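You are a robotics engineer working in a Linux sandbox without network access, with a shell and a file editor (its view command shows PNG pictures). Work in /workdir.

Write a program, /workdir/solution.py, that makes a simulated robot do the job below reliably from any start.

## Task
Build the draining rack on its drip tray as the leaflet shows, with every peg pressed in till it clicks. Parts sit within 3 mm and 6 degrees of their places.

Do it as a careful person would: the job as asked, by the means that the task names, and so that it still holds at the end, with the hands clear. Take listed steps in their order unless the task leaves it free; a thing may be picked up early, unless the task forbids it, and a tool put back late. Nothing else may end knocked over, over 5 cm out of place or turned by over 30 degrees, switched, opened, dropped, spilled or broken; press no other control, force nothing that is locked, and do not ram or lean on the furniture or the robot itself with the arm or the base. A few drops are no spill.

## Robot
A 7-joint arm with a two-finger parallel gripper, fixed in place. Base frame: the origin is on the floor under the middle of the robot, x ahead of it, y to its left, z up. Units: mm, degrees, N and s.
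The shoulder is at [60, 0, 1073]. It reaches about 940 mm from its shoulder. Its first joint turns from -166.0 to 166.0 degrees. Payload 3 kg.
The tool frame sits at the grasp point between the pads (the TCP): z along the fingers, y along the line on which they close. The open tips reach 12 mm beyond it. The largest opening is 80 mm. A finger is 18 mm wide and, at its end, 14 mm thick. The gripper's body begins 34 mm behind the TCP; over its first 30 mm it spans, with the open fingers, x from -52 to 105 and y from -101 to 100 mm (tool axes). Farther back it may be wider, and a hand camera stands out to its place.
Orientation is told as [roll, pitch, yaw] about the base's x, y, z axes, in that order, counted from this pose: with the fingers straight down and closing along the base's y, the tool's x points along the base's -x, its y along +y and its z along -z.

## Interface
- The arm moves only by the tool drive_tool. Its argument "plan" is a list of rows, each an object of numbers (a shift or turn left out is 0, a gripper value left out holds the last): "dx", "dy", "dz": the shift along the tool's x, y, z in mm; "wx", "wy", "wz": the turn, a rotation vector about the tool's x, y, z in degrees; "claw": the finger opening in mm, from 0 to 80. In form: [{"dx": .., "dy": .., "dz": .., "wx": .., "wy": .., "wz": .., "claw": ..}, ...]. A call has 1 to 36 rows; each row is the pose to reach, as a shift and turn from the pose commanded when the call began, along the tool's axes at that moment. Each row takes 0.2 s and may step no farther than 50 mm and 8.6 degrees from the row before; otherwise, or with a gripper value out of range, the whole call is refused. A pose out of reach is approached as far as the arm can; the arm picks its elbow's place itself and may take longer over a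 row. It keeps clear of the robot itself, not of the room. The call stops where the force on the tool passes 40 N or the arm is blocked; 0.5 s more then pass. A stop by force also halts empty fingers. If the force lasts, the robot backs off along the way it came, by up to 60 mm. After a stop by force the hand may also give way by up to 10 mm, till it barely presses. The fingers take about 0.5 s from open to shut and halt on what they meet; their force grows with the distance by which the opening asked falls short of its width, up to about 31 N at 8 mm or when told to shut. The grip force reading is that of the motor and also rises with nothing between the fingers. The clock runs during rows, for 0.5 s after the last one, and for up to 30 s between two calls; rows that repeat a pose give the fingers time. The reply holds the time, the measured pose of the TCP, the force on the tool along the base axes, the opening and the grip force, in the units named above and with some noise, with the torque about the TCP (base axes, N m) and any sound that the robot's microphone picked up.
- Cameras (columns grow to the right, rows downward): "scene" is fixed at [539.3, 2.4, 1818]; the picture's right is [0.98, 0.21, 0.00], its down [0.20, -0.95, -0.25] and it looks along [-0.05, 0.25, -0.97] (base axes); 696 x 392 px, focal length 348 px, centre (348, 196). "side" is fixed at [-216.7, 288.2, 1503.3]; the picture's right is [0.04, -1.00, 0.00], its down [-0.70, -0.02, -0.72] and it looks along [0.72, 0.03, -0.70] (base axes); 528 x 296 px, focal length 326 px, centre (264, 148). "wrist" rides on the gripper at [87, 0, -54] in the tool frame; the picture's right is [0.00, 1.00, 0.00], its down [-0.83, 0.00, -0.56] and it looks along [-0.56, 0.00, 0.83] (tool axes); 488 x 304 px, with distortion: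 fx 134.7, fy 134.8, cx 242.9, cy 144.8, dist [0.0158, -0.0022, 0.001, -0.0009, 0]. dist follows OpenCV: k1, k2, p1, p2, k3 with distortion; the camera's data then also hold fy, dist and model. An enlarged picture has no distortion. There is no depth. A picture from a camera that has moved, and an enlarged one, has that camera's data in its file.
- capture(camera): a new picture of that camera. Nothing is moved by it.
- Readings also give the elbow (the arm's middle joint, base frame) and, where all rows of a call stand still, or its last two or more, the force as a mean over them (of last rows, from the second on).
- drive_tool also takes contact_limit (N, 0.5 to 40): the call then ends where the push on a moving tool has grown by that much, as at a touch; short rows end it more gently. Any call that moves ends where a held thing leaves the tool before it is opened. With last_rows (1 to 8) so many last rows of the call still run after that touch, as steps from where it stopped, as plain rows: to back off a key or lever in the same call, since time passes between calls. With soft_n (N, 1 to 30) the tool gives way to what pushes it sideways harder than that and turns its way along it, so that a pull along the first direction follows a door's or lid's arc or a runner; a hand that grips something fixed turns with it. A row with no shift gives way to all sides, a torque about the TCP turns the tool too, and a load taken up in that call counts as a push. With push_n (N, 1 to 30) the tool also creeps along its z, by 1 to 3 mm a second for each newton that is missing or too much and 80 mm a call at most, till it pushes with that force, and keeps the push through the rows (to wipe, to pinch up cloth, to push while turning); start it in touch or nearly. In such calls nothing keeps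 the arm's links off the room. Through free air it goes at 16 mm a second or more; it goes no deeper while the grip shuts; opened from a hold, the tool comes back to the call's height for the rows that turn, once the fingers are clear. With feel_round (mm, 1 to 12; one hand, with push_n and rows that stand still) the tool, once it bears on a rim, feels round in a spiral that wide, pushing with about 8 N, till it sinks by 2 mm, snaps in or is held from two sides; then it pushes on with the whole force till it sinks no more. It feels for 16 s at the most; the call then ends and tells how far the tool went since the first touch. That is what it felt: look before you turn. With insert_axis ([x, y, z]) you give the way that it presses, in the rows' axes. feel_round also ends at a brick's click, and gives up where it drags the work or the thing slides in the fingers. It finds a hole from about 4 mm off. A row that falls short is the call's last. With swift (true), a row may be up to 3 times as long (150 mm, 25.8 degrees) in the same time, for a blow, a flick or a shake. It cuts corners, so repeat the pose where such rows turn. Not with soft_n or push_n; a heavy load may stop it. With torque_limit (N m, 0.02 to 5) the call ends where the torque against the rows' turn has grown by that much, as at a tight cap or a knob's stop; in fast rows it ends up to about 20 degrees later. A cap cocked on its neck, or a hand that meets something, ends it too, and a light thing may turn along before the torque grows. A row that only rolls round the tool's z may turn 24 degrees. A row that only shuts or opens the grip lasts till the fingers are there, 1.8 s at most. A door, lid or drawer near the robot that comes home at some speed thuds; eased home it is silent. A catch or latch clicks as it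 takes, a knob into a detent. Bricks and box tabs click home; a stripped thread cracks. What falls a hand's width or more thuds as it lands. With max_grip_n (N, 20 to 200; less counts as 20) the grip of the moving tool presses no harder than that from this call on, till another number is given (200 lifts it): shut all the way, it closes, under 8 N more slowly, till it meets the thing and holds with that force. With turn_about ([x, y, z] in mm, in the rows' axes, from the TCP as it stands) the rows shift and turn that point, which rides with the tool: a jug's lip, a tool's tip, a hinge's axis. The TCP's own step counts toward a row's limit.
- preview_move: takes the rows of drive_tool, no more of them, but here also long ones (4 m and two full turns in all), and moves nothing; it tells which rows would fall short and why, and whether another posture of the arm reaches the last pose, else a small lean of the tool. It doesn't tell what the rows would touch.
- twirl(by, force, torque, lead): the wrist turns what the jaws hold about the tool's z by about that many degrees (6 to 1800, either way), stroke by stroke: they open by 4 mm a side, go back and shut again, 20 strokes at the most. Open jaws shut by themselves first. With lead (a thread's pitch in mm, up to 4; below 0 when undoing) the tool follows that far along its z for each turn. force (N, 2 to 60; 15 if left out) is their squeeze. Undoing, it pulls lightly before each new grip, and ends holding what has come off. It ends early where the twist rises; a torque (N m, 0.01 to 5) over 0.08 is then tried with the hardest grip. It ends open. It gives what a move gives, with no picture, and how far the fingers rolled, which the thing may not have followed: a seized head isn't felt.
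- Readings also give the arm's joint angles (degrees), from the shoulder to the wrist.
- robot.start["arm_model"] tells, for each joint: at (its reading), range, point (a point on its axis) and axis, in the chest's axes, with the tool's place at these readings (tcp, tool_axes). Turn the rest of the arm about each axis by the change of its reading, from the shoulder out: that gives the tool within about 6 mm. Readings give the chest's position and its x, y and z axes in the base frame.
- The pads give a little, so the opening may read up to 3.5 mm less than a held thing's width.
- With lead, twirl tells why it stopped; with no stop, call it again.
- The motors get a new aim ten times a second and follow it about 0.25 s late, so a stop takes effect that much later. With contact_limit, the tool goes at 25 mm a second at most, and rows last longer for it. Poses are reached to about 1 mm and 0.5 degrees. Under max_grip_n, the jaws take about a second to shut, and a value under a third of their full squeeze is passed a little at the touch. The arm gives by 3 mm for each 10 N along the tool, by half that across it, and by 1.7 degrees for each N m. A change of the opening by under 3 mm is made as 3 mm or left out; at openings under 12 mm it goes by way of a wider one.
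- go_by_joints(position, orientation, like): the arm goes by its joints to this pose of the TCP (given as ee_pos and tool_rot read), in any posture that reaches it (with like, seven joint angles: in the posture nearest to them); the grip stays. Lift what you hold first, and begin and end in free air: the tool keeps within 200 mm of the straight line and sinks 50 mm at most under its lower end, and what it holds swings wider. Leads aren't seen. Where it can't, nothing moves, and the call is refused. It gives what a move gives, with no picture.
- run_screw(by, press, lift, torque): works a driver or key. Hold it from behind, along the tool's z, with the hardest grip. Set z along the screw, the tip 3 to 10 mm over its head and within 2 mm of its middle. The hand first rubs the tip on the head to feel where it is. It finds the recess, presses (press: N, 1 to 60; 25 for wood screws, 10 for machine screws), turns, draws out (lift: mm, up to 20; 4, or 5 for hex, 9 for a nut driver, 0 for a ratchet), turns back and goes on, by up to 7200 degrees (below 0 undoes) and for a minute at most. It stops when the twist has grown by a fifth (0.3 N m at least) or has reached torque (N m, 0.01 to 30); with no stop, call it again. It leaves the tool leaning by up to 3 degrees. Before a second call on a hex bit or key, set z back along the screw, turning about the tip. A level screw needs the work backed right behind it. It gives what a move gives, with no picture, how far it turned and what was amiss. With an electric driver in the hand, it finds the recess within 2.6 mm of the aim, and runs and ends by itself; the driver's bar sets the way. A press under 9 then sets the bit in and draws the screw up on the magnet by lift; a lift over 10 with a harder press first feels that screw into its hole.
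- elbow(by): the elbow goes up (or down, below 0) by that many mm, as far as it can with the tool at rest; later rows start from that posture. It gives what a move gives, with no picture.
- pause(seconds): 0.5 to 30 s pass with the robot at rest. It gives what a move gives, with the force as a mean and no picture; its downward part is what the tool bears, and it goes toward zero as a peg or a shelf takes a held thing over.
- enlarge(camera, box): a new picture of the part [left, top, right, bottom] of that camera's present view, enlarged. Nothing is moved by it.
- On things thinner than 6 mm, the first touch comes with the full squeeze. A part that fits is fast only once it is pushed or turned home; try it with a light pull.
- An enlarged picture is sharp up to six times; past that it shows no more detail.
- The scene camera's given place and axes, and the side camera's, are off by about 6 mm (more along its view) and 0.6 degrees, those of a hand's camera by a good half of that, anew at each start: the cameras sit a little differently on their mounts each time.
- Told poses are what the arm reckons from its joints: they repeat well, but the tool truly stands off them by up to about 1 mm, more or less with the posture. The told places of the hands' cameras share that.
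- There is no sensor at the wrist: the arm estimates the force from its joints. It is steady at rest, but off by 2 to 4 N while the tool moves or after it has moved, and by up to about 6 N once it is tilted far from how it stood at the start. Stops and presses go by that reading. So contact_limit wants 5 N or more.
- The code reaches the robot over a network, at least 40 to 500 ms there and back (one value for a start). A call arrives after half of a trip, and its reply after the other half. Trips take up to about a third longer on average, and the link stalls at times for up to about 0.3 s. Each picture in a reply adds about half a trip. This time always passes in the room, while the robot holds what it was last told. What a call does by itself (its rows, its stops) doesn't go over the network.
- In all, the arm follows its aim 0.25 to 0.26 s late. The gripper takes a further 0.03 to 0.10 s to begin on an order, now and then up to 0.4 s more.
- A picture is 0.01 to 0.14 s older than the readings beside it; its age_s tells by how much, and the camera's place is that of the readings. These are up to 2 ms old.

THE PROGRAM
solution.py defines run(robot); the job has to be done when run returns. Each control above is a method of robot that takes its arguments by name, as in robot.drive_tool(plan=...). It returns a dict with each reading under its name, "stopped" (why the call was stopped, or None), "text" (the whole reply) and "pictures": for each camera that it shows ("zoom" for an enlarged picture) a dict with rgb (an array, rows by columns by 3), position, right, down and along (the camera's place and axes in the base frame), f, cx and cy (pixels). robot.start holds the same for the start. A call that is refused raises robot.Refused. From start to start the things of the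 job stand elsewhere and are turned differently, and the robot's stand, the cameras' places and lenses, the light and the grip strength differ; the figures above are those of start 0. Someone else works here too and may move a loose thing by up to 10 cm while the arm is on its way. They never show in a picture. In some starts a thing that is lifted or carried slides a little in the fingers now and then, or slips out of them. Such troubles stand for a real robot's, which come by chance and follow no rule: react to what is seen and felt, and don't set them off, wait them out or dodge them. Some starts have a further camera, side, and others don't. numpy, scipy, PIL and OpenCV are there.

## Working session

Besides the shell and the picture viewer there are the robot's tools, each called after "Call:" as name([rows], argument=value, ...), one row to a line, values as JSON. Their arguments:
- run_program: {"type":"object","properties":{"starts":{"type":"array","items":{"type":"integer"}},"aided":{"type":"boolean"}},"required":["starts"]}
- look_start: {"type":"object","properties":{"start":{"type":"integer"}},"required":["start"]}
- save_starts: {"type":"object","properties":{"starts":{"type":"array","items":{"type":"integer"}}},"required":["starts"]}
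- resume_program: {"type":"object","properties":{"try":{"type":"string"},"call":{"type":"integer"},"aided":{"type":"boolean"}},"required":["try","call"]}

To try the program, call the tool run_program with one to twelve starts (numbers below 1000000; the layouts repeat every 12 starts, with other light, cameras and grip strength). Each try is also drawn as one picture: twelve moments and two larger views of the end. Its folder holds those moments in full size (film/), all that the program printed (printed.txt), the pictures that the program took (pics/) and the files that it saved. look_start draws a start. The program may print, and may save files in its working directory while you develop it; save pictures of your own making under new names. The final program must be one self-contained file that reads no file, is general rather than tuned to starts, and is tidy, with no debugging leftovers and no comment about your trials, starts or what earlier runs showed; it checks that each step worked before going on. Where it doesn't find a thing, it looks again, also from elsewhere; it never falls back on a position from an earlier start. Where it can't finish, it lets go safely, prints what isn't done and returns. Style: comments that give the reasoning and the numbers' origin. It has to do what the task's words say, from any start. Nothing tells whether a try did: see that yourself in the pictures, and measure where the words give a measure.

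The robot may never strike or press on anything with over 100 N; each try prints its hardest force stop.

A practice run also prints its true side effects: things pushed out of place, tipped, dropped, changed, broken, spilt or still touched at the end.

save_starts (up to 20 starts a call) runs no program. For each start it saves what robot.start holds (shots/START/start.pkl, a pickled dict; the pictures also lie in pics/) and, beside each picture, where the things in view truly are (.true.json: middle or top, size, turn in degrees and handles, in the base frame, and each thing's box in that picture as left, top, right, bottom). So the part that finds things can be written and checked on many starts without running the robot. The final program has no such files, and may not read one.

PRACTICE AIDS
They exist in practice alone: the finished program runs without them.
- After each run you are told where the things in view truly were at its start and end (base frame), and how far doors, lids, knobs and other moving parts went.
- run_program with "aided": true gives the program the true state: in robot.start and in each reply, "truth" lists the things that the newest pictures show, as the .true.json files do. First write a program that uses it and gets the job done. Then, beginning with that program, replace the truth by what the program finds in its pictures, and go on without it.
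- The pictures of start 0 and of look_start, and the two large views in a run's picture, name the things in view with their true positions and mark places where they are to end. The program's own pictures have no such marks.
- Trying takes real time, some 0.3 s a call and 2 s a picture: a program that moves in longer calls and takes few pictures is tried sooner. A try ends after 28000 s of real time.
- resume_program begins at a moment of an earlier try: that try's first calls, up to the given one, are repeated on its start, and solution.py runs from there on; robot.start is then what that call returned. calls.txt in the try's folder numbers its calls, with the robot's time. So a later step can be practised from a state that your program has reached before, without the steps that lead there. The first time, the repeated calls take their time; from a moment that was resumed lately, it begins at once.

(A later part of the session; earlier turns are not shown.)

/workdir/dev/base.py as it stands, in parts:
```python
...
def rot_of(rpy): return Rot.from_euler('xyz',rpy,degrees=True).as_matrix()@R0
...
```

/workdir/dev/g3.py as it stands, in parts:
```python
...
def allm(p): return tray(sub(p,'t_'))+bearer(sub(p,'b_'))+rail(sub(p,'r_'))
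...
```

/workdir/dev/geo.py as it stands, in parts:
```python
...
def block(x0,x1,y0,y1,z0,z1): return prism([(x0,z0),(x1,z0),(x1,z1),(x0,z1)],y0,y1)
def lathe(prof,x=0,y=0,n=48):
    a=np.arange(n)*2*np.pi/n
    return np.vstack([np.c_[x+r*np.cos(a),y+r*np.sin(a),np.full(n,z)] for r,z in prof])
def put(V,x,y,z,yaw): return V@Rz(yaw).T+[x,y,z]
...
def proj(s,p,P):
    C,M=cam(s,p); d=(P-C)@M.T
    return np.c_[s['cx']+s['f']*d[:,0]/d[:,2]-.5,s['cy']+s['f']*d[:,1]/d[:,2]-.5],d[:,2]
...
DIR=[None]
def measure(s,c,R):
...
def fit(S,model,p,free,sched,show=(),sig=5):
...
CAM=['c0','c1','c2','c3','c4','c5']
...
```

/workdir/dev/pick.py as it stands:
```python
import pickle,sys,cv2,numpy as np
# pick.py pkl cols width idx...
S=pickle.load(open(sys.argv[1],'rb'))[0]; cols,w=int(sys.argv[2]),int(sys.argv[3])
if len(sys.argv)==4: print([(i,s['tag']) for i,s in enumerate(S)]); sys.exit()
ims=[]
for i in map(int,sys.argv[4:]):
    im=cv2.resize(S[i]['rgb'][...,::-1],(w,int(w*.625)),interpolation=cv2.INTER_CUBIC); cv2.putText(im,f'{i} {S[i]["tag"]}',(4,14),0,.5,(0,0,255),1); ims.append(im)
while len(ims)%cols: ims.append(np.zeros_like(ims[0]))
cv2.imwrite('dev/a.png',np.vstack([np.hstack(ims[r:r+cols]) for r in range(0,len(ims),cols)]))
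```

Call:
run_program(starts=[0,1,2,3,4,5,6,7,8,9,10,11], aided=true)

```text
start 0: the program ran to its end; ended at 80 s after 65 calls; force stops 0; side effects: none; picture: runs/008_start0/film.png
truly, at the start (base frame, mm): short bearer middle [463.0, 209.0, 758.0], turned -41.0 degrees; short bearer middle [412.0, 467.0, 758.0], turned -129.0 degrees; peg rail middle [332.0, 516.0, 758.0], turned 45.0 degrees; peg rail middle [227.0, 596.0, 740.0], turned 45.0 degrees; cutlery pot middle [573.0, 44.0, 790.0], turned 45.0 degrees; cutlery divider middle [855.0, -1.0, 799.0], turned -140.0 degrees; plate peg middle [643.0, 49.0, 785.0], turned -45.0 degrees; plate peg middle [682.0, 88.0, 785.0], turned -45.0 degrees; plate peg middle [721.0, 127.0, 785.0], turned -45.0 degrees; plate peg middle [760.0, 166.0, 785.0], turned -45.0 degrees; plate peg middle [679.0, 14.0, 785.0], turned -45.0 degrees; plate peg middle [718.0, 53.0, 785.0], turned -45.0 degrees; plate peg middle [757.0, 92.0, 785.0], turned -45.0 degrees; plate peg middle [796.0, 131.0, 785.0], turned -45.0 degrees; tall glass peg middle [799.0, 205.0, 810.0], turned -45.0 degrees; tall glass peg middle [834.0, 170.0, 810.0], turned -45.0 degrees
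truly, at the end (base frame, mm): short bearer middle [463.0, 209.0, 758.0], turned -41.0 degrees; short bearer middle [412.0, 467.0, 758.0], turned -129.0 degrees; peg rail middle [332.0, 516.0, 758.0], turned 45.0 degrees; peg rail middle [227.0, 596.0, 740.0], turned 45.0 degrees; cutlery pot middle [573.0, 44.0, 790.0], turned 45.0 degrees; cutlery divider middle [855.0, -1.0, 799.0], turned -140.0 degrees; plate peg middle [643.0, 49.0, 785.0], turned -45.0 degrees; plate peg middle [682.0, 88.0, 785.0], turned -45.0 degrees; plate peg middle [721.0, 127.0, 785.0], turned -45.0 degrees; plate peg middle [760.0, 166.0, 785.0], turned -45.0 degrees; plate peg middle [679.0, 14.0, 785.0], turned -45.0 degrees; plate peg middle [718.0, 53.0, 785.0], turned -45.0 degrees; plate peg middle [757.0, 92.0, 785.0], turned -45.0 degrees; plate peg middle [796.0, 131.0, 785.0], turned -45.0 degrees; tall glass peg middle [799.0, 205.0, 810.0], turned -45.0 degrees; tall glass peg middle [834.0, 170.0, 810.0], turned -45.0 degrees
[534.68348519 336.09759723 752.        ]

start 1: the program ran to its end; ended at 69 s after 65 calls; force stops 0; side effects: none; picture: runs/008_start1/film.png
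truly, at the start (base frame, mm): short bearer middle [325.0, 566.0, 758.0], turned 45.0 degrees; short bearer middle [286.0, 605.0, 758.0], turned 45.0 degrees; peg rail middle [262.0, 658.0, 758.0], turned 45.0 degrees; peg rail middle [145.0, 665.0, 758.0], turned -107.0 degrees; cutlery pot middle [873.0, 253.0, 790.0], turned 102.0 degrees; cutlery divider middle [711.0, 166.0, 799.0], turned 122.0 degrees; plate peg middle [573.0, 191.0, 785.0], turned -45.0 degrees; plate peg middle [612.0, 230.0, 785.0], turned -45.0 degrees; plate peg middle [651.0, 269.0, 785.0], turned -45.0 degrees; plate peg middle [689.0, 308.0, 785.0], turned -45.0 degrees; plate peg middle [608.0, 156.0, 785.0], turned -45.0 degrees; plate peg middle [647.0, 194.0, 785.0], turned -45.0 degrees; plate peg middle [686.0, 233.0, 785.0], turned -45.0 degrees; plate peg middle [725.0, 272.0, 785.0], turned -45.0 degrees; tall glass peg middle [728.0, 346.0, 810.0], turned -45.0 degrees; tall glass peg middle [764.0, 311.0, 810.0], turned -45.0 degrees
truly, at the end (base frame, mm): short bearer middle [325.0, 566.0, 758.0], turned 45.0 degrees; short bearer middle [286.0, 605.0, 758.0], turned 45.0 degrees; peg rail middle [262.0, 658.0, 758.0], turned 45.0 degrees; peg rail middle [145.0, 665.0, 758.0], turned -107.0 degrees; cutlery pot middle [873.0, 253.0, 790.0], turned 102.0 degrees; cutlery divider middle [711.0, 166.0, 799.0], turned 122.0 degrees; plate peg middle [573.0, 191.0, 785.0], turned -45.0 degrees; plate peg middle [612.0, 230.0, 785.0], turned -45.0 degrees; plate peg middle [651.0, 269.0, 785.0], turned -45.0 degrees; plate peg middle [689.0, 308.0, 785.0], turned -45.0 degrees; plate peg middle [608.0, 156.0, 785.0], turned -45.0 degrees; plate peg middle [647.0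, 194.0, 785.0], turned -45.0 degrees; plate peg middle [686.0, 233.0, 785.0], turned -45.0 degrees; plate peg middle [725.0, 272.0, 785.0], turned -45.0 degrees; tall glass peg middle [728.0, 346.0, 810.0], turned -45.0 degrees; tall glass peg middle [764.0, 311.0, 810.0], turned -45.0 degrees
[463.68348519 477.09759723 752.        ]

start 2: the program ran to its end; ended at 89 s after 65 calls; force stops 0; side effects: none; picture: runs/008_start2/film.png
truly, at the start (base frame, mm): short bearer middle [396.0, 566.0, 758.0], turned 45.0 degrees; short bearer middle [357.0, 605.0, 758.0], turned 45.0 degrees; peg rail middle [332.0, 658.0, 758.0], turned 45.0 degrees; peg rail middle [233.0, 692.0, 758.0], turned -113.0 degrees; cutlery pot middle [938.0, 231.0, 790.0], turned 151.0 degrees; cutlery divider middle [797.0, 64.0, 799.0], turned -60.0 degrees; plate peg middle [643.0, 191.0, 785.0], turned -45.0 degrees; plate peg middle [682.0, 230.0, 785.0], turned -45.0 degrees; plate peg middle [721.0, 269.0, 785.0], turned -45.0 degrees; plate peg middle [760.0, 308.0, 785.0], turned -45.0 degrees; plate peg middle [679.0, 156.0, 785.0], turned -45.0 degrees; plate peg middle [718.0, 194.0, 785.0], turned -45.0 degrees; plate peg middle [757.0, 233.0, 785.0], turned -45.0 degrees; plate peg middle [796.0, 272.0, 785.0], turned -45.0 degrees; tall glass peg middle [799.0, 346.0, 810.0], turned -45.0 degrees; tall glass peg middle [834.0, 311.0, 810.0], turned -45.0 degrees
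truly, at the end (base frame, mm): short bearer middle [396.0, 566.0, 758.0], turned 45.0 degrees; short bearer middle [357.0, 605.0, 758.0], turned 45.0 degrees; peg rail middle [332.0, 658.0, 758.0], turned 45.0 degrees; peg rail middle [233.0, 692.0, 758.0], turned -113.0 degrees; cutlery pot middle [938.0, 231.0, 790.0], turned 151.0 degrees; cutlery divider middle [797.0, 64.0, 799.0], turned -60.0 degrees; plate peg middle [643.0, 191.0, 785.0], turned -45.0 degrees; plate peg middle [682.0, 230.0, 785.0], turned -45.0 degrees; plate peg middle [721.0, 269.0, 785.0], turned -45.0 degrees; plate peg middle [760.0, 308.0, 785.0], turned -45.0 degrees; plate peg middle [679.0, 156.0, 785.0], turned -45.0 degrees; plate peg middle [718.0, 194.0, 785.0], turned -45.0 degrees; plate peg middle [757.0, 233.0, 785.0], turned -45.0 degrees; plate peg middle [796.0, 272.0, 785.0], turned -45.0 degrees; tall glass peg middle [799.0, 346.0, 810.0], turned -45.0 degrees; tall glass peg middle [834.0, 311.0, 810.0], turned -45.0 degrees
[534.68348519 477.09759723 752.        ]

start 3: the program ran to its end; ended at 67 s after 65 calls; force stops 0; side effects: none; picture: runs/008_start3/film.png
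truly, at the start (base frame, mm): short bearer middle [396.0, 566.0, 758.0], turned 45.0 degrees; short bearer middle [357.0, 605.0, 758.0], turned 45.0 degrees; peg rail middle [322.0, 702.0, 758.0], turned 30.0 degrees; peg rail middle [358.0, 450.0, 758.0], turned 133.0 degrees; cutlery pot middle [568.0, 213.0, 790.0], turned -14.0 degrees; cutlery divider middle [783.0, 176.0, 799.0], turned -87.0 degrees; plate peg middle [643.0, 191.0, 785.0], turned -45.0 degrees; plate peg middle [682.0, 230.0, 785.0], turned -45.0 degrees; plate peg middle [721.0, 269.0, 785.0], turned -45.0 degrees; plate peg middle [760.0, 308.0, 785.0], turned -45.0 degrees; plate peg middle [679.0, 156.0, 785.0], turned -45.0 degrees; plate peg middle [718.0, 194.0, 785.0], turned -45.0 degrees; plate peg middle [757.0, 233.0, 785.0], turned -45.0 degrees; plate peg middle [796.0, 272.0, 785.0], turned -45.0 degrees; tall glass peg middle [799.0, 346.0, 810.0], turned -45.0 degrees; tall glass peg middle [834.0, 311.0, 810.0], turned -45.0 degrees
truly, at the end (base frame, mm): short bearer middle [396.0, 566.0, 758.0], turned 45.0 degrees; short bearer middle [357.0, 605.0, 758.0], turned 45.0 degrees; peg rail middle [322.0, 702.0, 758.0], turned 30.0 degrees; peg rail middle [358.0, 450.0, 758.0], turned 133.0 degrees; cutlery pot middle [568.0, 213.0, 790.0], turned -14.0 degrees; cutlery divider middle [783.0, 176.0, 799.0], turned -87.0 degrees; plate peg middle [643.0, 191.0, 785.0], turned -45.0 degrees; plate peg middle [682.0, 230.0, 785.0], turned -45.0 degrees; plate peg middle [721.0, 269.0, 785.0], turned -45.0 degrees; plate peg middle [760.0, 308.0, 785.0], turned -45.0 degrees; plate peg middle [679.0, 156.0, 785.0], turned -45.0 degrees; plate peg middle [718.0, 194.0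, 785.0], turned -45.0 degrees; plate peg middle [757.0, 233.0, 785.0], turned -45.0 degrees; plate peg middle [796.0, 272.0, 785.0], turned -45.0 degrees; tall glass peg middle [799.0, 346.0, 810.0], turned -45.0 degrees; tall glass peg middle [834.0, 311.0, 810.0], turned -45.0 degrees
[534.68348519 477.09759723 752.        ]

start 4: the program ran to its end; ended at 69 s after 65 calls; force stops 0; side effects: none; picture: runs/008_start4/film.png
truly, at the start (base frame, mm): short bearer middle [356.0, 687.0, 758.0], turned 50.0 degrees; short bearer middle [359.0, 470.0, 758.0], turned 42.0 degrees; peg rail middle [368.0, 552.0, 758.0], turned 45.0 degrees; peg rail middle [329.0, 590.0, 758.0], turned 45.0 degrees; cutlery pot middle [947.0, 103.0, 790.0], turned 141.0 degrees; cutlery divider middle [863.0, 75.0, 799.0], turned -102.0 degrees; plate peg middle [679.0, 85.0, 785.0], turned -45.0 degrees; plate peg middle [718.0, 124.0, 785.0], turned -45.0 degrees; plate peg middle [757.0, 163.0, 785.0], turned -45.0 degrees; plate peg middle [796.0, 202.0, 785.0], turned -45.0 degrees; plate peg middle [714.0, 49.0, 785.0], turned -45.0 degrees; plate peg middle [753.0, 88.0, 785.0], turned -45.0 degrees; plate peg middle [792.0, 127.0, 785.0], turned -45.0 degrees; plate peg middle [831.0, 166.0, 785.0], turned -45.0 degrees; tall glass peg middle [834.0, 240.0, 810.0], turned -45.0 degrees; tall glass peg middle [870.0, 205.0, 810.0], turned -45.0 degrees
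truly, at the end (base frame, mm): short bearer middle [356.0, 687.0, 758.0], turned 50.0 degrees; short bearer middle [359.0, 470.0, 758.0], turned 42.0 degrees; peg rail middle [368.0, 552.0, 758.0], turned 45.0 degrees; peg rail middle [329.0, 590.0, 758.0], turned 45.0 degrees; cutlery pot middle [947.0, 103.0, 790.0], turned 141.0 degrees; cutlery divider middle [863.0, 75.0, 799.0], turned -102.0 degrees; plate peg middle [679.0, 85.0, 785.0], turned -45.0 degrees; plate peg middle [718.0, 124.0, 785.0], turned -45.0 degrees; plate peg middle [757.0, 163.0, 785.0], turned -45.0 degrees; plate peg middle [796.0, 202.0, 785.0], turned -45.0 degrees; plate peg middle [714.0, 49.0, 785.0], turned -45.0 degrees; plate peg middle [753.0, 88.0, 785.0], turned -45.0 degrees; plate peg middle [792.0, 127.0, 785.0], turned -45.0 degrees; plate peg middle [831.0, 166.0, 785.0], turned -45.0 degrees; tall glass peg middle [834.0, 240.0, 810.0], turned -45.0 degrees; tall glass peg middle [870.0, 205.0, 810.0], turned -45.0 degrees
[569.68348519 371.09759723 752.        ]

start 5: the program ran to its end; ended at 92 s after 65 calls; force stops 0; side effects: none; picture: runs/008_start5/film.png
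truly, at the start (base frame, mm): short bearer middle [342.0, 250.0, 758.0], turned 143.0 degrees; short bearer middle [251.0, 499.0, 758.0], turned 45.0 degrees; peg rail middle [197.0, 520.0, 758.0], turned 46.0 degrees; peg rail middle [122.0, 624.0, 743.0], turned -136.0 degrees; cutlery pot middle [827.0, 90.0, 790.0], turned -90.0 degrees; cutlery divider middle [801.0, -51.0, 749.0], turned -147.0 degrees; plate peg middle [537.0, 85.0, 785.0], turned -45.0 degrees; plate peg middle [576.0, 124.0, 785.0], turned -45.0 degrees; plate peg middle [615.0, 163.0, 785.0], turned -45.0 degrees; plate peg middle [654.0, 202.0, 785.0], turned -45.0 degrees; plate peg middle [573.0, 49.0, 785.0], turned -45.0 degrees; plate peg middle [612.0, 88.0, 785.0], turned -45.0 degrees; plate peg middle [651.0, 127.0, 785.0], turned -45.0 degrees; plate peg middle [689.0, 166.0, 785.0], turned -45.0 degrees; tall glass peg middle [693.0, 240.0, 810.0], turned -45.0 degrees; tall glass peg middle [728.0, 205.0, 810.0], turned -45.0 degrees
truly, at the end (base frame, mm): short bearer middle [342.0, 250.0, 758.0], turned 143.0 degrees; short bearer middle [251.0, 499.0, 758.0], turned 45.0 degrees; peg rail middle [197.0, 520.0, 758.0], turned 46.0 degrees; peg rail middle [122.0, 624.0, 743.0], turned -136.0 degrees; cutlery pot middle [827.0, 90.0, 790.0], turned -90.0 degrees; cutlery divider middle [801.0, -51.0, 749.0], turned -147.0 degrees; plate peg middle [537.0, 85.0, 785.0], turned -45.0 degrees; plate peg middle [576.0, 124.0, 785.0], turned -45.0 degrees; plate peg middle [615.0, 163.0, 785.0], turned -45.0 degrees; plate peg middle [654.0, 202.0, 785.0], turned -45.0 degrees; plate peg middle [573.0, 49.0, 785.0], turned -45.0 degrees; plate peg middle [612.0, 88.0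, 785.0], turned -45.0 degrees; plate peg middle [651.0, 127.0, 785.0], turned -45.0 degrees; plate peg middle [689.0, 166.0, 785.0], turned -45.0 degrees; tall glass peg middle [693.0, 240.0, 810.0], turned -45.0 degrees; tall glass peg middle [728.0, 205.0, 810.0], turned -45.0 degrees
[428.68348519 371.09759723 752.        ]

start 6: the program ran to its end; ended at 75 s after 65 calls; force stops 0; side effects: none; picture: runs/008_start6/film.png
truly, at the start (base frame, mm): short bearer middle [391.0, 323.0, 758.0], turned -39.0 degrees; short bearer middle [357.0, 534.0, 758.0], turned 45.0 degrees; peg rail middle [332.0, 587.0, 758.0], turned 45.0 degrees; peg rail middle [262.0, 619.0, 758.0], turned 65.0 degrees; cutlery pot middle [921.0, 120.0, 790.0], turned -43.0 degrees; cutlery divider middle [739.0, -28.0, 799.0], turned 57.0 degrees; plate peg middle [643.0, 120.0, 785.0], turned -45.0 degrees; plate peg middle [682.0, 159.0, 785.0], turned -45.0 degrees; plate peg middle [721.0, 198.0, 785.0], turned -45.0 degrees; plate peg middle [760.0, 237.0, 785.0], turned -45.0 degrees; plate peg middle [679.0, 85.0, 785.0], turned -45.0 degrees; plate peg middle [718.0, 124.0, 785.0], turned -45.0 degrees; plate peg middle [757.0, 163.0, 785.0], turned -45.0 degrees; plate peg middle [796.0, 202.0, 785.0], turned -45.0 degrees; tall glass peg middle [799.0, 276.0, 810.0], turned -45.0 degrees; tall glass peg middle [834.0, 240.0, 810.0], turned -45.0 degrees
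truly, at the end (base frame, mm): short bearer middle [391.0, 323.0, 758.0], turned -39.0 degrees; short bearer middle [357.0, 534.0, 758.0], turned 45.0 degrees; peg rail middle [332.0, 587.0, 758.0], turned 45.0 degrees; peg rail middle [262.0, 619.0, 758.0], turned 65.0 degrees; cutlery pot middle [921.0, 120.0, 790.0], turned -43.0 degrees; cutlery divider middle [739.0, -28.0, 799.0], turned 57.0 degrees; plate peg middle [643.0, 120.0, 785.0], turned -45.0 degrees; plate peg middle [682.0, 159.0, 785.0], turned -45.0 degrees; plate peg middle [721.0, 198.0, 785.0], turned -45.0 degrees; plate peg middle [760.0, 237.0, 785.0], turned -45.0 degrees; plate peg middle [679.0, 85.0, 785.0], turned -45.0 degrees; plate peg middle [718.0, 124.0, 785.0], turned -45.0 degrees; plate peg middle [757.0, 163.0, 785.0], turned -45.0 degrees; plate peg middle [796.0, 202.0, 785.0], turned -45.0 degrees; tall glass peg middle [799.0, 276.0, 810.0], turned -45.0 degrees; tall glass peg middle [834.0, 240.0, 810.0], turned -45.0 degrees
[534.68348519 407.09759723 752.        ]

start 7: the program ran to its end; ended at 87 s after 65 calls; force stops 0; side effects: none; picture: runs/008_start7/film.png
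truly, at the start (base frame, mm): short bearer middle [351.0, 293.0, 758.0], turned 140.0 degrees; short bearer middle [244.0, 518.0, 758.0], turned -129.0 degrees; peg rail middle [234.0, 581.0, 758.0], turned 45.0 degrees; peg rail middle [169.0, 673.0, 752.0], turned -145.0 degrees; cutlery pot middle [827.0, 116.0, 790.0], turned -165.0 degrees; cutlery divider middle [666.0, 13.0, 799.0], turned 83.0 degrees; plate peg middle [573.0, 120.0, 785.0], turned -45.0 degrees; plate peg middle [612.0, 159.0, 785.0], turned -45.0 degrees; plate peg middle [651.0, 198.0, 785.0], turned -45.0 degrees; plate peg middle [689.0, 237.0, 785.0], turned -45.0 degrees; plate peg middle [608.0, 85.0, 785.0], turned -45.0 degrees; plate peg middle [647.0, 124.0, 785.0], turned -45.0 degrees; plate peg middle [686.0, 163.0, 785.0], turned -45.0 degrees; plate peg middle [725.0, 202.0, 785.0], turned -45.0 degrees; tall glass peg middle [728.0, 276.0, 810.0], turned -45.0 degrees; tall glass peg middle [764.0, 240.0, 810.0], turned -45.0 degrees
truly, at the end (base frame, mm): short bearer middle [351.0, 293.0, 758.0], turned 140.0 degrees; short bearer middle [244.0, 518.0, 758.0], turned -129.0 degrees; peg rail middle [234.0, 581.0, 758.0], turned 45.0 degrees; peg rail middle [169.0, 673.0, 752.0], turned -145.0 degrees; cutlery pot middle [827.0, 116.0, 790.0], turned -165.0 degrees; cutlery divider middle [666.0, 13.0, 799.0], turned 83.0 degrees; plate peg middle [573.0, 120.0, 785.0], turned -45.0 degrees; plate peg middle [612.0, 159.0, 785.0], turned -45.0 degrees; plate peg middle [651.0, 198.0, 785.0], turned -45.0 degrees; plate peg middle [689.0, 237.0, 785.0], turned -45.0 degrees; plate peg middle [608.0, 85.0, 785.0], turned -45.0 degrees; plate peg middle [647.0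, 124.0, 785.0], turned -45.0 degrees; plate peg middle [686.0, 163.0, 785.0], turned -45.0 degrees; plate peg middle [725.0, 202.0, 785.0], turned -45.0 degrees; tall glass peg middle [728.0, 276.0, 810.0], turned -45.0 degrees; tall glass peg middle [764.0, 240.0, 810.0], turned -45.0 degrees
[463.68348519 407.09759723 752.        ]

start 8: the program ran to its end; ended at 72 s after 65 calls; force stops 0; side effects: none; picture: runs/008_start8/film.png
truly, at the start (base frame, mm): short bearer middle [431.0, 530.0, 758.0], turned 45.0 degrees; short bearer middle [456.0, 308.0, 758.0], turned -32.0 degrees; peg rail middle [368.0, 622.0, 758.0], turned 45.0 degrees; peg rail middle [277.0, 614.0, 758.0], turned -136.0 degrees; cutlery pot middle [853.0, 163.0, 790.0], turned -14.0 degrees; cutlery divider middle [768.0, 75.0, 799.0], turned 116.0 degrees; plate peg middle [679.0, 156.0, 785.0], turned -45.0 degrees; plate peg middle [718.0, 194.0, 785.0], turned -45.0 degrees; plate peg middle [757.0, 233.0, 785.0], turned -45.0 degrees; plate peg middle [796.0, 272.0, 785.0], turned -45.0 degrees; plate peg middle [714.0, 120.0, 785.0], turned -45.0 degrees; plate peg middle [753.0, 159.0, 785.0], turned -45.0 degrees; plate peg middle [792.0, 198.0, 785.0], turned -45.0 degrees; plate peg middle [831.0, 237.0, 785.0], turned -45.0 degrees; tall glass peg middle [834.0, 311.0, 810.0], turned -45.0 degrees; tall glass peg middle [870.0, 276.0, 810.0], turned -45.0 degrees
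truly, at the end (base frame, mm): short bearer middle [431.0, 530.0, 758.0], turned 45.0 degrees; short bearer middle [456.0, 308.0, 758.0], turned -32.0 degrees; peg rail middle [368.0, 622.0, 758.0], turned 45.0 degrees; peg rail middle [277.0, 614.0, 758.0], turned -136.0 degrees; cutlery pot middle [853.0, 163.0, 790.0], turned -14.0 degrees; cutlery divider middle [768.0, 75.0, 799.0], turned 116.0 degrees; plate peg middle [679.0, 156.0, 785.0], turned -45.0 degrees; plate peg middle [718.0, 194.0, 785.0], turned -45.0 degrees; plate peg middle [757.0, 233.0, 785.0], turned -45.0 degrees; plate peg middle [796.0, 272.0, 785.0], turned -45.0 degrees; plate peg middle [714.0, 120.0, 785.0], turned -45.0 degrees; plate peg middle [753.0, 159.0, 785.0], turned -45.0 degrees; plate peg middle [792.0, 198.0, 785.0], turned -45.0 degrees; plate peg middle [831.0, 237.0, 785.0], turned -45.0 degrees; tall glass peg middle [834.0, 311.0, 810.0], turned -45.0 degrees; tall glass peg middle [870.0, 276.0, 810.0], turned -45.0 degrees
[569.68348519 442.09759723 752.        ]

start 9: the program ran to its end; ended at 69 s after 65 calls; force stops 0; side effects: none; picture: runs/008_start9/film.png
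truly, at the start (base frame, mm): short bearer middle [395.0, 313.0, 758.0], turned -42.0 degrees; short bearer middle [237.0, 558.0, 758.0], turned 51.0 degrees; peg rail middle [368.0, 552.0, 758.0], turned 45.0 degrees; peg rail middle [329.0, 590.0, 758.0], turned 45.0 degrees; cutlery pot middle [932.0, 62.0, 790.0], turned 120.0 degrees; cutlery divider middle [738.0, -1.0, 799.0], turned -154.0 degrees; plate peg middle [679.0, 85.0, 785.0], turned -45.0 degrees; plate peg middle [718.0, 124.0, 785.0], turned -45.0 degrees; plate peg middle [757.0, 163.0, 785.0], turned -45.0 degrees; plate peg middle [796.0, 202.0, 785.0], turned -45.0 degrees; plate peg middle [714.0, 49.0, 785.0], turned -45.0 degrees; plate peg middle [753.0, 88.0, 785.0], turned -45.0 degrees; plate peg middle [792.0, 127.0, 785.0], turned -45.0 degrees; plate peg middle [831.0, 166.0, 785.0], turned -45.0 degrees; tall glass peg middle [834.0, 240.0, 810.0], turned -45.0 degrees; tall glass peg middle [870.0, 205.0, 810.0], turned -45.0 degrees
truly, at the end (base frame, mm): short bearer middle [395.0, 313.0, 758.0], turned -42.0 degrees; short bearer middle [237.0, 558.0, 758.0], turned 51.0 degrees; peg rail middle [368.0, 552.0, 758.0], turned 45.0 degrees; peg rail middle [329.0, 590.0, 758.0], turned 45.0 degrees; cutlery pot middle [932.0, 62.0, 790.0], turned 120.0 degrees; cutlery divider middle [738.0, -1.0, 799.0], turned -154.0 degrees; plate peg middle [679.0, 85.0, 785.0], turned -45.0 degrees; plate peg middle [718.0, 124.0, 785.0], turned -45.0 degrees; plate peg middle [757.0, 163.0, 785.0], turned -45.0 degrees; plate peg middle [796.0, 202.0, 785.0], turned -45.0 degrees; plate peg middle [714.0, 49.0, 785.0], turned -45.0 degrees; plate peg middle [753.0, 88.0, 785.0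], turned -45.0 degrees; plate peg middle [792.0, 127.0, 785.0], turned -45.0 degrees; plate peg middle [831.0, 166.0, 785.0], turned -45.0 degrees; tall glass peg middle [834.0, 240.0, 810.0], turned -45.0 degrees; tall glass peg middle [870.0, 205.0, 810.0], turned -45.0 degrees
[569.68348519 371.09759723 752.        ]

start 10: the program ran to its end; ended at 67 s after 65 calls; force stops 0; side effects: none; picture: runs/008_start10/film.png
truly, at the start (base frame, mm): short bearer middle [361.0, 389.0, 758.0], turned 45.0 degrees; short bearer middle [322.0, 428.0, 758.0], turned 45.0 degrees; peg rail middle [297.0, 481.0, 758.0], turned 45.0 degrees; peg rail middle [258.0, 520.0, 758.0], turned 45.0 degrees; cutlery pot middle [817.0, -59.0, 790.0], turned 60.0 degrees; cutlery divider middle [665.0, -93.0, 799.0], turned -89.0 degrees; plate peg middle [608.0, 14.0, 785.0], turned -45.0 degrees; plate peg middle [647.0, 53.0, 785.0], turned -45.0 degrees; plate peg middle [686.0, 92.0, 785.0], turned -45.0 degrees; plate peg middle [725.0, 131.0, 785.0], turned -45.0 degrees; plate peg middle [643.0, -21.0, 785.0], turned -45.0 degrees; plate peg middle [682.0, 18.0, 785.0], turned -45.0 degrees; plate peg middle [721.0, 57.0, 785.0], turned -45.0 degrees; plate peg middle [760.0, 95.0, 785.0], turned -45.0 degrees; tall glass peg middle [764.0, 170.0, 810.0], turned -45.0 degrees; tall glass peg middle [799.0, 134.0, 810.0], turned -45.0 degrees
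truly, at the end (base frame, mm): short bearer middle [361.0, 389.0, 758.0], turned 45.0 degrees; short bearer middle [322.0, 428.0, 758.0], turned 45.0 degrees; peg rail middle [297.0, 481.0, 758.0], turned 45.0 degrees; peg rail middle [258.0, 520.0, 758.0], turned 45.0 degrees; cutlery pot middle [817.0, -59.0, 790.0], turned 60.0 degrees; cutlery divider middle [665.0, -93.0, 799.0], turned -89.0 degrees; plate peg middle [608.0, 14.0, 785.0], turned -45.0 degrees; plate peg middle [647.0, 53.0, 785.0], turned -45.0 degrees; plate peg middle [686.0, 92.0, 785.0], turned -45.0 degrees; plate peg middle [725.0, 131.0, 785.0], turned -45.0 degrees; plate peg middle [643.0, -21.0, 785.0], turned -45.0 degrees; plate peg middle [682.0, 18.0, 785.0], turned -45.0 degrees; plate peg middle [721.0, 57.0, 785.0], turned -45.0 degrees; plate peg middle [760.0, 95.0, 785.0], turned -45.0 degrees; tall glass peg middle [764.0, 170.0, 810.0], turned -45.0 degrees; tall glass peg middle [799.0, 134.0, 810.0], turned -45.0 degrees
[499.68348519 301.09759723 752.        ]

start 11: the program ran to its end; ended at 92 s after 65 calls; force stops 0; side effects: none; picture: runs/008_start11/film.png
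truly, at the start (base frame, mm): short bearer middle [327.0, 269.0, 758.0], turned -56.0 degrees; short bearer middle [295.0, 409.0, 758.0], turned -133.0 degrees; peg rail middle [297.0, 481.0, 758.0], turned 45.0 degrees; peg rail middle [190.0, 537.0, 756.0], turned 77.0 degrees; cutlery pot middle [702.0, -122.0, 790.0], turned 165.0 degrees; cutlery divider middle [769.0, -30.0, 799.0], turned -18.0 degrees; plate peg middle [608.0, 14.0, 785.0], turned -45.0 degrees; plate peg middle [647.0, 53.0, 785.0], turned -45.0 degrees; plate peg middle [686.0, 92.0, 785.0], turned -45.0 degrees; plate peg middle [725.0, 131.0, 785.0], turned -45.0 degrees; plate peg middle [643.0, -21.0, 785.0], turned -45.0 degrees; plate peg middle [682.0, 18.0, 785.0], turned -45.0 degrees; plate peg middle [721.0, 57.0, 785.0], turned -45.0 degrees; plate peg middle [760.0, 95.0, 785.0], turned -45.0 degrees; tall glass peg middle [764.0, 170.0, 810.0], turned -45.0 degrees; tall glass peg middle [799.0, 134.0, 810.0], turned -45.0 degrees
truly, at the end (base frame, mm): short bearer middle [327.0, 269.0, 758.0], turned -56.0 degrees; short bearer middle [295.0, 409.0, 758.0], turned -133.0 degrees; peg rail middle [297.0, 481.0, 758.0], turned 45.0 degrees; peg rail middle [190.0, 537.0, 756.0], turned 77.0 degrees; cutlery pot middle [702.0, -122.0, 790.0], turned 165.0 degrees; cutlery divider middle [769.0, -30.0, 799.0], turned -18.0 degrees; plate peg middle [608.0, 14.0, 785.0], turned -45.0 degrees; plate peg middle [647.0, 53.0, 785.0], turned -45.0 degrees; plate peg middle [686.0, 92.0, 785.0], turned -45.0 degrees; plate peg middle [725.0, 131.0, 785.0], turned -45.0 degrees; plate peg middle [643.0, -21.0, 785.0], turned -45.0 degrees; plate peg middle [682.0, 18.0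, 785.0], turned -45.0 degrees; plate peg middle [721.0, 57.0, 785.0], turned -45.0 degrees; plate peg middle [760.0, 95.0, 785.0], turned -45.0 degrees; tall glass peg middle [764.0, 170.0, 810.0], turned -45.0 degrees; tall glass peg middle [799.0, 134.0, 810.0], turned -45.0 degrees
[499.68348519 301.09759723 752.        ]
```

```bash
cd /workdir
cd dev; cat > g4.py <<'E'
from geo import *
import io,contextlib
p0=pickle.load(open('p10b.pkl','rb'))
p0.update(span=184,th=5,h=10,ch=2,chz=3,gap=10.65,len=14,sv=68,egap=80.7,elen=14,rr=32,rh=11.7,ru=173,rv=45,sr=11,sh=19,sua=150,sub=198,sva=-55,svb=-55)
DIR[0]=[1,-1,0]; out={}
for n in range(12):
    S,log,O,tr=pickle.load(open(f'../runs/008_start{n}/shots.pkl','rb'))
    p=dict(p0,**{k:0 for k in CAM},x=O[0],y=O[1],z=752,yaw=-45)
    V=[s for s in S if s['tag']=='cal']
    with contextlib.redirect_stdout(io.StringIO()): p=fit(V,tray,p,CAM+['x','y','z','yaw'],(12,10,8,6,4))
    print(n,np.round(O[:2],1),end=' '); p=fit(V,tray,p,CAM+['x','y','z','yaw'],(3,2,2),sig=20); out[n]=p
pickle.dump(out,open('cal12.pkl','wb'))
E
python3 g4.py; cd ..; python3 dev/pick.py runs/008_start0/shots.pkl 3 488 2 3 5 7 9 15 16 25 26
```

```text
0 [534.7 336.1] n 1558 med 0.21 inl 0.99 {'c0': -3.89, 'c1': -2.65, 'c2': 1.21, 'c3': -0.04, 'c4': 0.36, 'c5': -0.47, 'x': 533.3, 'y': 334.81, 'z': 751.53, 'yaw': -44.8}
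1 [463.7 477.1] n 1551 med 0.19 inl 0.99 {'c0': -2.93, 'c1': -0.64, 'c2': 1.11, 'c3': -0.15, 'c4': -0.54, 'c5': -0.25, 'x': 463.28, 'y': 478.16, 'z': 752.28, 'yaw': -45.17}
2 [534.7 477.1] n 1564 med 0.19 inl 0.99 {'c0': -2.12, 'c1': 1.85, 'c2': 1.24, 'c3': 0.08, 'c4': -0.14, 'c5': 0.38, 'x': 535.94, 'y': 477.0, 'z': 752.51, 'yaw': -45.01}
3 [534.7 477.1] n 1567 med 0.12 inl 0.99 {'c0': -1.92, 'c1': 0.54, 'c2': 5.7, 'c3': 0.01, 'c4': -0.43, 'c5': -0.12, 'x': 534.53, 'y': 476.84, 'z': 751.35, 'yaw': -45.23}
4 [569.7 371.1] n 1552 med 0.3 inl 0.99 {'c0': -0.51, 'c1': 1.96, 'c2': 0.74, 'c3': -0.03, 'c4': -0.37, 'c5': 0.3, 'x': 568.58, 'y': 372.24, 'z': 751.96, 'yaw': -45.19}
5 [428.7 371.1] n 1559 med 0.16 inl 0.99 {'c0': 0.48, 'c1': -0.01, 'c2': -1.54, 'c3': -0.19, 'c4': 0.06, 'c5': -0.04, 'x': 428.73, 'y': 370.01, 'z': 751.55, 'yaw': -45.1}
6 [534.7 407.1] n 1545 med 0.26 inl 0.99 {'c0': 1.84, 'c1': 0.06, 'c2': -4.05, 'c3': -0.22, 'c4': -0.05, 'c5': 0.12, 'x': 532.11, 'y': 407.47, 'z': 751.23, 'yaw': -44.86}
7 [463.7 407.1] n 1563 med 0.26 inl 0.99 {'c0': 1.6, 'c1': -0.22, 'c2': 4.82, 'c3': 0.05, 'c4': -0.22, 'c5': -0.31, 'x': 462.19, 'y': 406.71, 'z': 751.27, 'yaw': -44.84}
8 [569.7 442.1] n 1551 med 0.24 inl 0.99 {'c0': 0.15, 'c1': 1.82, 'c2': 5.81, 'c3': -0.46, 'c4': -0.41, 'c5': 0.38, 'x': 569.25, 'y': 443.09, 'z': 750.99, 'yaw': -45.35}
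9 [569.7 371.1] n 1575 med 0.14 inl 0.99 {'c0': -1.16, 'c1': -2.5, 'c2': -2.07, 'c3': -0.15, 'c4': 0.2, 'c5': -0.11, 'x': 569.24, 'y': 370.65, 'z': 752.83, 'yaw': -44.91}
10 [499.7 301.1] n 1583 med 0.16 inl 0.99 {'c0': 2.71, 'c1': -0.22, 'c2': 6.4, 'c3': -0.02, 'c4': -0.52, 'c5': -0.35, 'x': 499.61, 'y': 301.02, 'z': 752.19, 'yaw': -44.79}
11 [499.7 301.1] n 1582 med 0.16 inl 0.99 {'c0': 4.02, 'c1': -0.84, 'c2': 1.64, 'c3': 0.21, 'c4': -0.29, 'c5': 0.18, 'x': 498.8, 'y': 300.34, 'z': 751.96, 'yaw': -45.01}
```

View /workdir/dev/a.png

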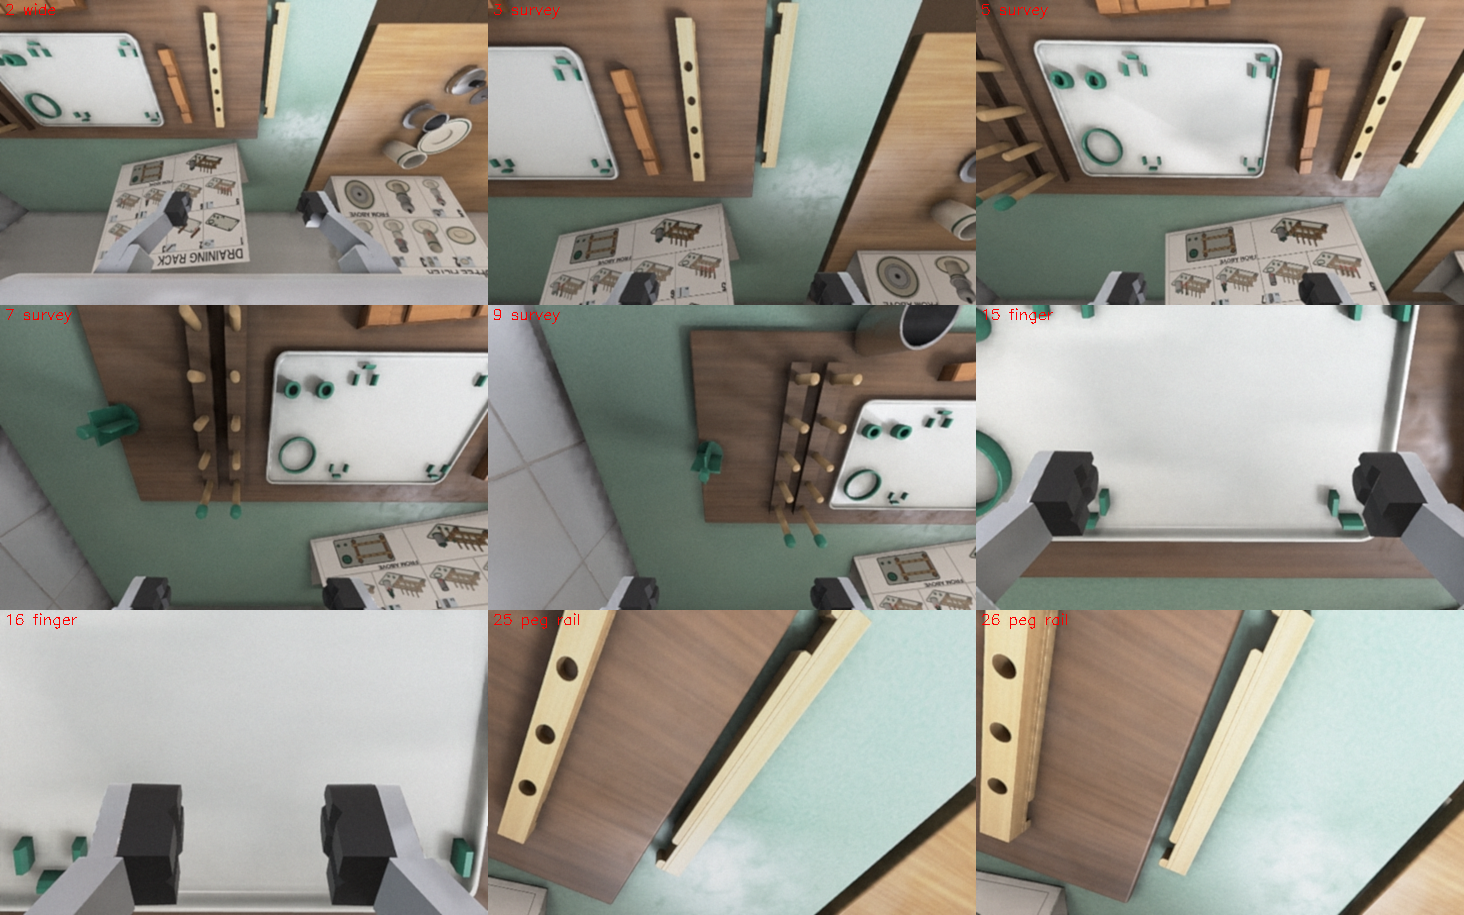

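```bash
cd /workdir/dev; cat > g5.py <<'E'
from geo import *
import io,contextlib
cal=pickle.load(open('cal12.pkl','rb'))
def quiet(f,*a,**k):
    with contextlib.redirect_stdout(io.StringIO()): return f(*a,**k)
rows=[]
for n in range(12):
    S,log,O,tr=pickle.load(open(f'../runs/008_start{n}/shots.pkl','rb')); c=cal[n]; C={k:c[k] for k in CAM}
    W=lambda V: put(V,c['x'],c['y'],c['z'],c['yaw'])
    V=[s for s in S if s['tag'] in('survey','cal')]
    DIR[0]=[-1,1,0]
    b=quiet(fit,V,lambda p:[(W(block(p['u0'],p['u1'],p['v0'],p['v1'],-22,-7)),0)],dict(C,u0=-350,u1=495,v0=-185,v1=125),['u0','u1','v0','v1'],(15,10,6,4,3),sig=50)
    DIR[0]=[-1,-1,-1]
    t=quiet(fit,V,lambda p:[(W(block(p['u0'],p['u1'],p['v0'],p['v1'],p['h']-2,p['h'])),0)],dict(C,u0=-118,u1=235,v0=-97,v1=97,h=4),['u0','u1','v0','v1','h'],(8,6,4,3),sig=50)
    DIR[0]=[1,-1,0]
    g=quiet(fit,[s for s in S if s['tag'] in('survey','cal','peg')],lambda p:[(W(lathe([(6,97.5),(8.5,102),(8.5,116),(5.8,123)],p['u']+k*50,p['v'])),0) for k in(0,1)],dict(C,u=279.6,v=94.2),['u','v'],(8,6,4,3))
    print(n,'board',[round(b[k]) for k in('u0','u1','v0','v1')],'tray',[round(t[k],1) for k in('u0','u1','v0','v1','h')],'tall',round(g['u'],1),round(g['v'],1),end=' ')
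    DIR[0]=[1,1,1]; o=[]
    for s in S:
        if s['tag']=='finger':
            P,R=s['ee']; w=s['width']/2
            for sg in(-1,1):
                pts=np.array([[9,sg*(w+y),12] for y in (3,4,5,6)]+[[9,sg*(w+8),z] for z in(2,4,6,8)])
                uv,d=proj(s,C,P+pts@R.T); out=np.array([[0,0,1]]*4+[[0,sg,0]]*4); uv2,_=proj(s,C,P+(pts+.1*out)@R.T)
                tg,_=proj(s,C,P+(pts+.1*np.array([[0,1,0]]*4+[[0,0,1]]*4))@R.T); tg-=uv; tg/=np.linalg.norm(tg,axis=1)[:,None]; nn=np.c_[tg[:,1],-tg[:,0]]; k=((uv2-uv)*nn).sum(1)*10; nn*=np.sign(k)[:,None]
                dd,ok=measure(s,np.c_[np.zeros((8,3)),uv,nn],14); dd=dd/abs(k); o+=[np.median(dd[:4]),np.median(dd[4:])]
    print('tipz',np.round(np.array(o[::2])+12,1),'thick',np.round(np.array(o[1::2])+8,1)); rows.append(o)
print(np.mean(rows,0).round(2))
E
python3 g5.py | sed 's/np.float64//g'
cat > kin_test.py <<'E'
import pickle,numpy as np
from base import *
for n in (0,2,5,11):
    m=pickle.load(open(f'../shots/{n}/start.pkl','rb')); ch=np.array(m['chest position']); m=m['arm_model']
    log=pickle.load(open(f'../runs/008_start{n}/shots.pkl','rb'))[1]; e=[]
    for q,p,rpy in log:
        R=np.eye(3); t=np.zeros(3)
        for i in range(7):
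            Q=Rot.from_rotvec(np.array(m['axis'][i])*(q[i]-m['at'][i]),degrees=True).as_matrix(); pt=np.array(m['point'][i]); t=t+R@(pt-Q@pt); R=R@Q
        e.append([np.linalg.norm(R@m['tcp']+t+ch-p),np.degrees(Rot.from_matrix((R@np.array(m['tool_axes']).T).T@rot_of(rpy)).magnitude())])
    print(n,np.max(e,0).round(2),np.min([l[0] for l in log],0),np.max([l[0] for l in log],0))
E
python3 kin_test.py
```

```text
0 board [-375, 484, -180, 149] tray [(-114.2), (224.1), (-99.3), (99.5), (7.6)] tall 280.2 95.0 tipz [10.5 10.9 10.6 10.8] thick [ 9.2 10.3  9.1 10.1]
1 board [-375, 484, -185, 149] tray [(-114.3), (224.1), (-99.3), (99.6), (7.3)] tall 279.8 96.3 tipz [8.3 8.4 8.4 8.5] thick [8.4 9.2 8.5 9.8]
2 board [-374, 485, -181, 149] tray [(-114.2), (224.1), (-99.4), (99.5), (7.4)] tall 280.1 96.2 tipz [ 7.7  7.8 10.1 10.5] thick [ 9.5  7.5 10.3  7.6]
3 board [-347, 485, -179, 149] tray [(-114.1), (223.8), (-99.1), (99.2), (7.4)] tall 280.0 96.7 tipz [9.9 9.8 9.6 9.6] thick [10.2  8.6 10.3  8.5]
4 board [-336, 485, -179, 149] tray [(-114.4), (224.2), (-99.4), (99.6), (7.5)] tall 280.6 96.4 tipz [8.4 8.2 8.4 8.4] thick [ 8.2 10.1  8.5  9.9]
5 board [-375, 485, -185, 149] tray [(-114.4), (224.2), (-99.3), (99.6), (7.1)] tall 280.0 95.7 tipz [10.3 10.4 10.3 10.5] thick [10.4  8.7 10.1  8.7]
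6 board [-374, 485, -179, 149] tray [(-114.3), (224.1), (-99.4), (99.5), (7.7)] tall 280.0 95.5 tipz [8.6 8.9 9.1 9.3] thick [ 7.2 11.1  7.5 10.9]
7 board [-374, 484, -185, 148] tray [(-114.4), (224.2), (-99.3), (99.6), (7.5)] tall 280.4 94.8 tipz [9.4 9.8 9.4 9.6] thick [ 7.4 10.9  7.7 10.8]
8 board [-339, 484, -178, 149] tray [(-114.8), (224.6), (-99.6), (99.7), (6.7)] tall 280.1 97.4 tipz [9.8 9.5 8.9 8.8] thick [8.1 9.4 8.  9.9]
9 board [-375, 485, -181, 148] tray [(-114.1), (224.0), (-99.2), (99.3), (7.4)] tall 280.1 95.6 tipz [10.2 10.3 10.3 10.5] thick [ 9.8  9.6 10.   9.2]
10 board [-337, 485, -179, 149] tray [(-114.3), (224.1), (-99.3), (99.4), (7.3)] tall 280.3 94.8 tipz [7.8 8.3 8.3 8.5] thick [8.5 8.5 9.  9. ]
11 board [-375, 484, -185, 149] tray [(-116.7), (226.4), (-100.9), (100.9), (3.6)] tall 280.3 95.4 tipz [10.1 10.2 10.2 10.3] thick [9.9 9.  9.6 9.2]
[-2.75  0.9  -2.64  1.4  -2.54  1.06 -2.41  1.47]
0 [1.21 0.15] [-27.1 -42.2  -0.4  56.8 -24.4  10.5 -93. ] [ 41.8  51.6  40.9 145.7  30.7  98.6  75.9]
2 [1.16 0.15] [-23.7 -42.6  -2.9  31.5 -25.9  11.1 -78.2] [ 55.6  65.3  39.8 145.2  -1.8 102.6  86.4]
5 [0.96 0.15] [-24.9 -43.1  -2.   71.4 -25.4   5.  -91. ] [ 51.7  45.6  44.5 159.4  26.6  87.2  83.4]
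11 [1.37 0.14] [-27.3 -42.5  -0.4  60.9 -20.3  10.9 -99.9] [ 36.3  41.1  47.7 156.3  40.7  88.8  74.1]
```

```bash
cd /workdir
cd dev; cat > col.py <<'E'
from geo import *
cal=pickle.load(open('cal12.pkl','rb')); D={}
def fill(s,C,V):
    uv,d=proj(s,C,V); m=np.zeros(s['rgb'].shape[:2],np.uint8)
    if d.min()>15: cv2.fillConvexPoly(m,cv2.convexHull(np.round(uv).astype(np.int32)),1)
    return m
rng=np.random.default_rng(0)
for n in range(12):
    S,log,O,tr=pickle.load(open(f'../runs/008_start{n}/shots.pkl','rb')); c=cal[n]; C={k:c[k] for k in CAM}
    W=lambda V: put(V,c['x'],c['y'],c['z'],c['yaw'])
    wb=np.median(np.vstack([s['rgb'][fill(s,C,W(block(-60,60,-50,50,0,0)))>0] for s in S if s['tag']=='cal']),0); wb=wb/wb[1]
    for s in S:
        if s['cam']!='wrist' or s['tag'] in('finger','wide'): continue
        im=cv2.GaussianBlur(s['rgb'].astype(np.float32),(0,0),.8)/wb; allm=fill(s,C,W(block(-125,350,-150,120,-7,10)))
        allm[250:]=1
        def add(k,m):
            px=im[cv2.erode(m,np.ones((7,7),np.uint8))>0]
            if len(px)>50: D.setdefault(k,[]).append(px[rng.choice(len(px),60)])
        for t in tr:
            L,w,h=np.array(t['size'])/2; x,y,z=t['centre']
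            allm|=fill(s,C,put(block(-L-4,L+4,-w-8,w+8,-h,h+3),x,y,z,t['yaw'])) if t['tilt']<45 or 'rail' in t['name'] else fill(s,C,put(block(-70,70,-70,70,-20,30),x,y,z,0))
            if t['tilt']: continue
            if 'bearer' in t['name']: add('bearer',fill(s,C,put(block(-30,30,-w,w,-h,h),x,y,z,t['yaw'])))
            if 'rail' in t['name']: add('rail',fill(s,C,put(block(-12,12,-w,w,-h,h),x,y,z,t['yaw']))|fill(s,C,put(block(72,110,-w,w,-3,h),x,y,z,t['yaw'])))
            if 'plate' in t['name'] and s['tag']=='peg': add('peg',fill(s,C,put(lathe([(6,-15),(6,40)]),x,y,z,0)))
            if 'divider' in t['name']: add('green',fill(s,C,put(lathe([(14,-54),(14,25)]),x,y,z,0)))
        add('board',fill(s,C,W(block(-370,480,-180,145,-7,-7)))&(1-allm))
        add('table',(fill(s,C,W(block(-480,-385,-180,145,-22,-22)))|fill(s,C,W(block(500,620,-180,145,-22,-22))))&(1-allm))
        if s['tag']=='cal': add('tray',fill(s,C,W(block(-60,60,-80,80,0,0))))
    print(wb.round(2),end='')
pickle.dump(D,open('colours.pkl','wb'))
cols=dict(board=(90,60,40),table=(120,220,160),tray=(150,150,150),green=(0,100,0),rail=(220,200,0),peg=(255,0,255),bearer=(255,80,0))
im=np.full((600,1400,3),255,np.uint8)
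for k,col in cols.items():
    px=np.vstack(D[k]); l=np.log(px+4); a,b,y=l[:,0]-l[:,1],l[:,1]-l[:,2],l[:,1]
    print('\n',k,np.percentile(a,[2,20,50,80,98]).round(2),np.percentile(b,[2,20,50,80,98]).round(2),np.percentile(px[:,1],[2,50,98]).round(),end='')
    for i in rng.choice(len(a),3000):
        cv2.circle(im,(int(400+a[i]*400),int(550-b[i]*500)),0,col,1); cv2.circle(im,(int(750+px[i,1]*2.5),int(550-b[i]*500)),0,col,1)
for g in np.arange(-1,1.01,.2): cv2.line(im,(int(400+g*400),590),(int(400+g*400),600),0); cv2.line(im,(0,int(550-g*500)),(20,int(550-g*500)),0)
cv2.imwrite('a.png',im[...,::-1])
E
python3 col.py
```

```text
[1. 1. 1.][1.   1.   0.94][0.94 1.   1.  ][0.99 1.   0.96][0.98 1.   0.98][1.01 1.   0.98][0.99 1.   0.97][1.   1.   0.98][1.07 1.   0.91][0.96 1.   0.99][1.02 1.   0.94][1.04 1.   0.97]
 board [0.1  0.18 0.21 0.23 0.25] [0.01 0.11 0.16 0.19 0.22] [ 43. 103. 161.]
 table [-0.18 -0.16 -0.14 -0.1  -0.02] [-0.03  0.01  0.04  0.09  0.12] [ 92. 205. 255.]
 tray [-0.02 -0.01 -0.    0.    0.01] [-0.03 -0.01 -0.    0.01  0.02] [158. 214. 254.]
 green [-0.82 -0.71 -0.65 -0.56 -0.36] [0.11 0.14 0.16 0.19 0.23] [ 32.  84. 160.]
 rail [-0.07  0.03  0.08  0.19  0.35] [0.02 0.13 0.2  0.29 0.48] [ 40. 218. 255.]
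 peg [0.06 0.18 0.2  0.22 0.25] [0.16 0.26 0.29 0.32 0.36] [ 83. 135. 232.]
 bearer [0.18 0.27 0.31 0.37 0.47] [0.14 0.28 0.34 0.4  0.53] [ 33. 142. 206.]
```

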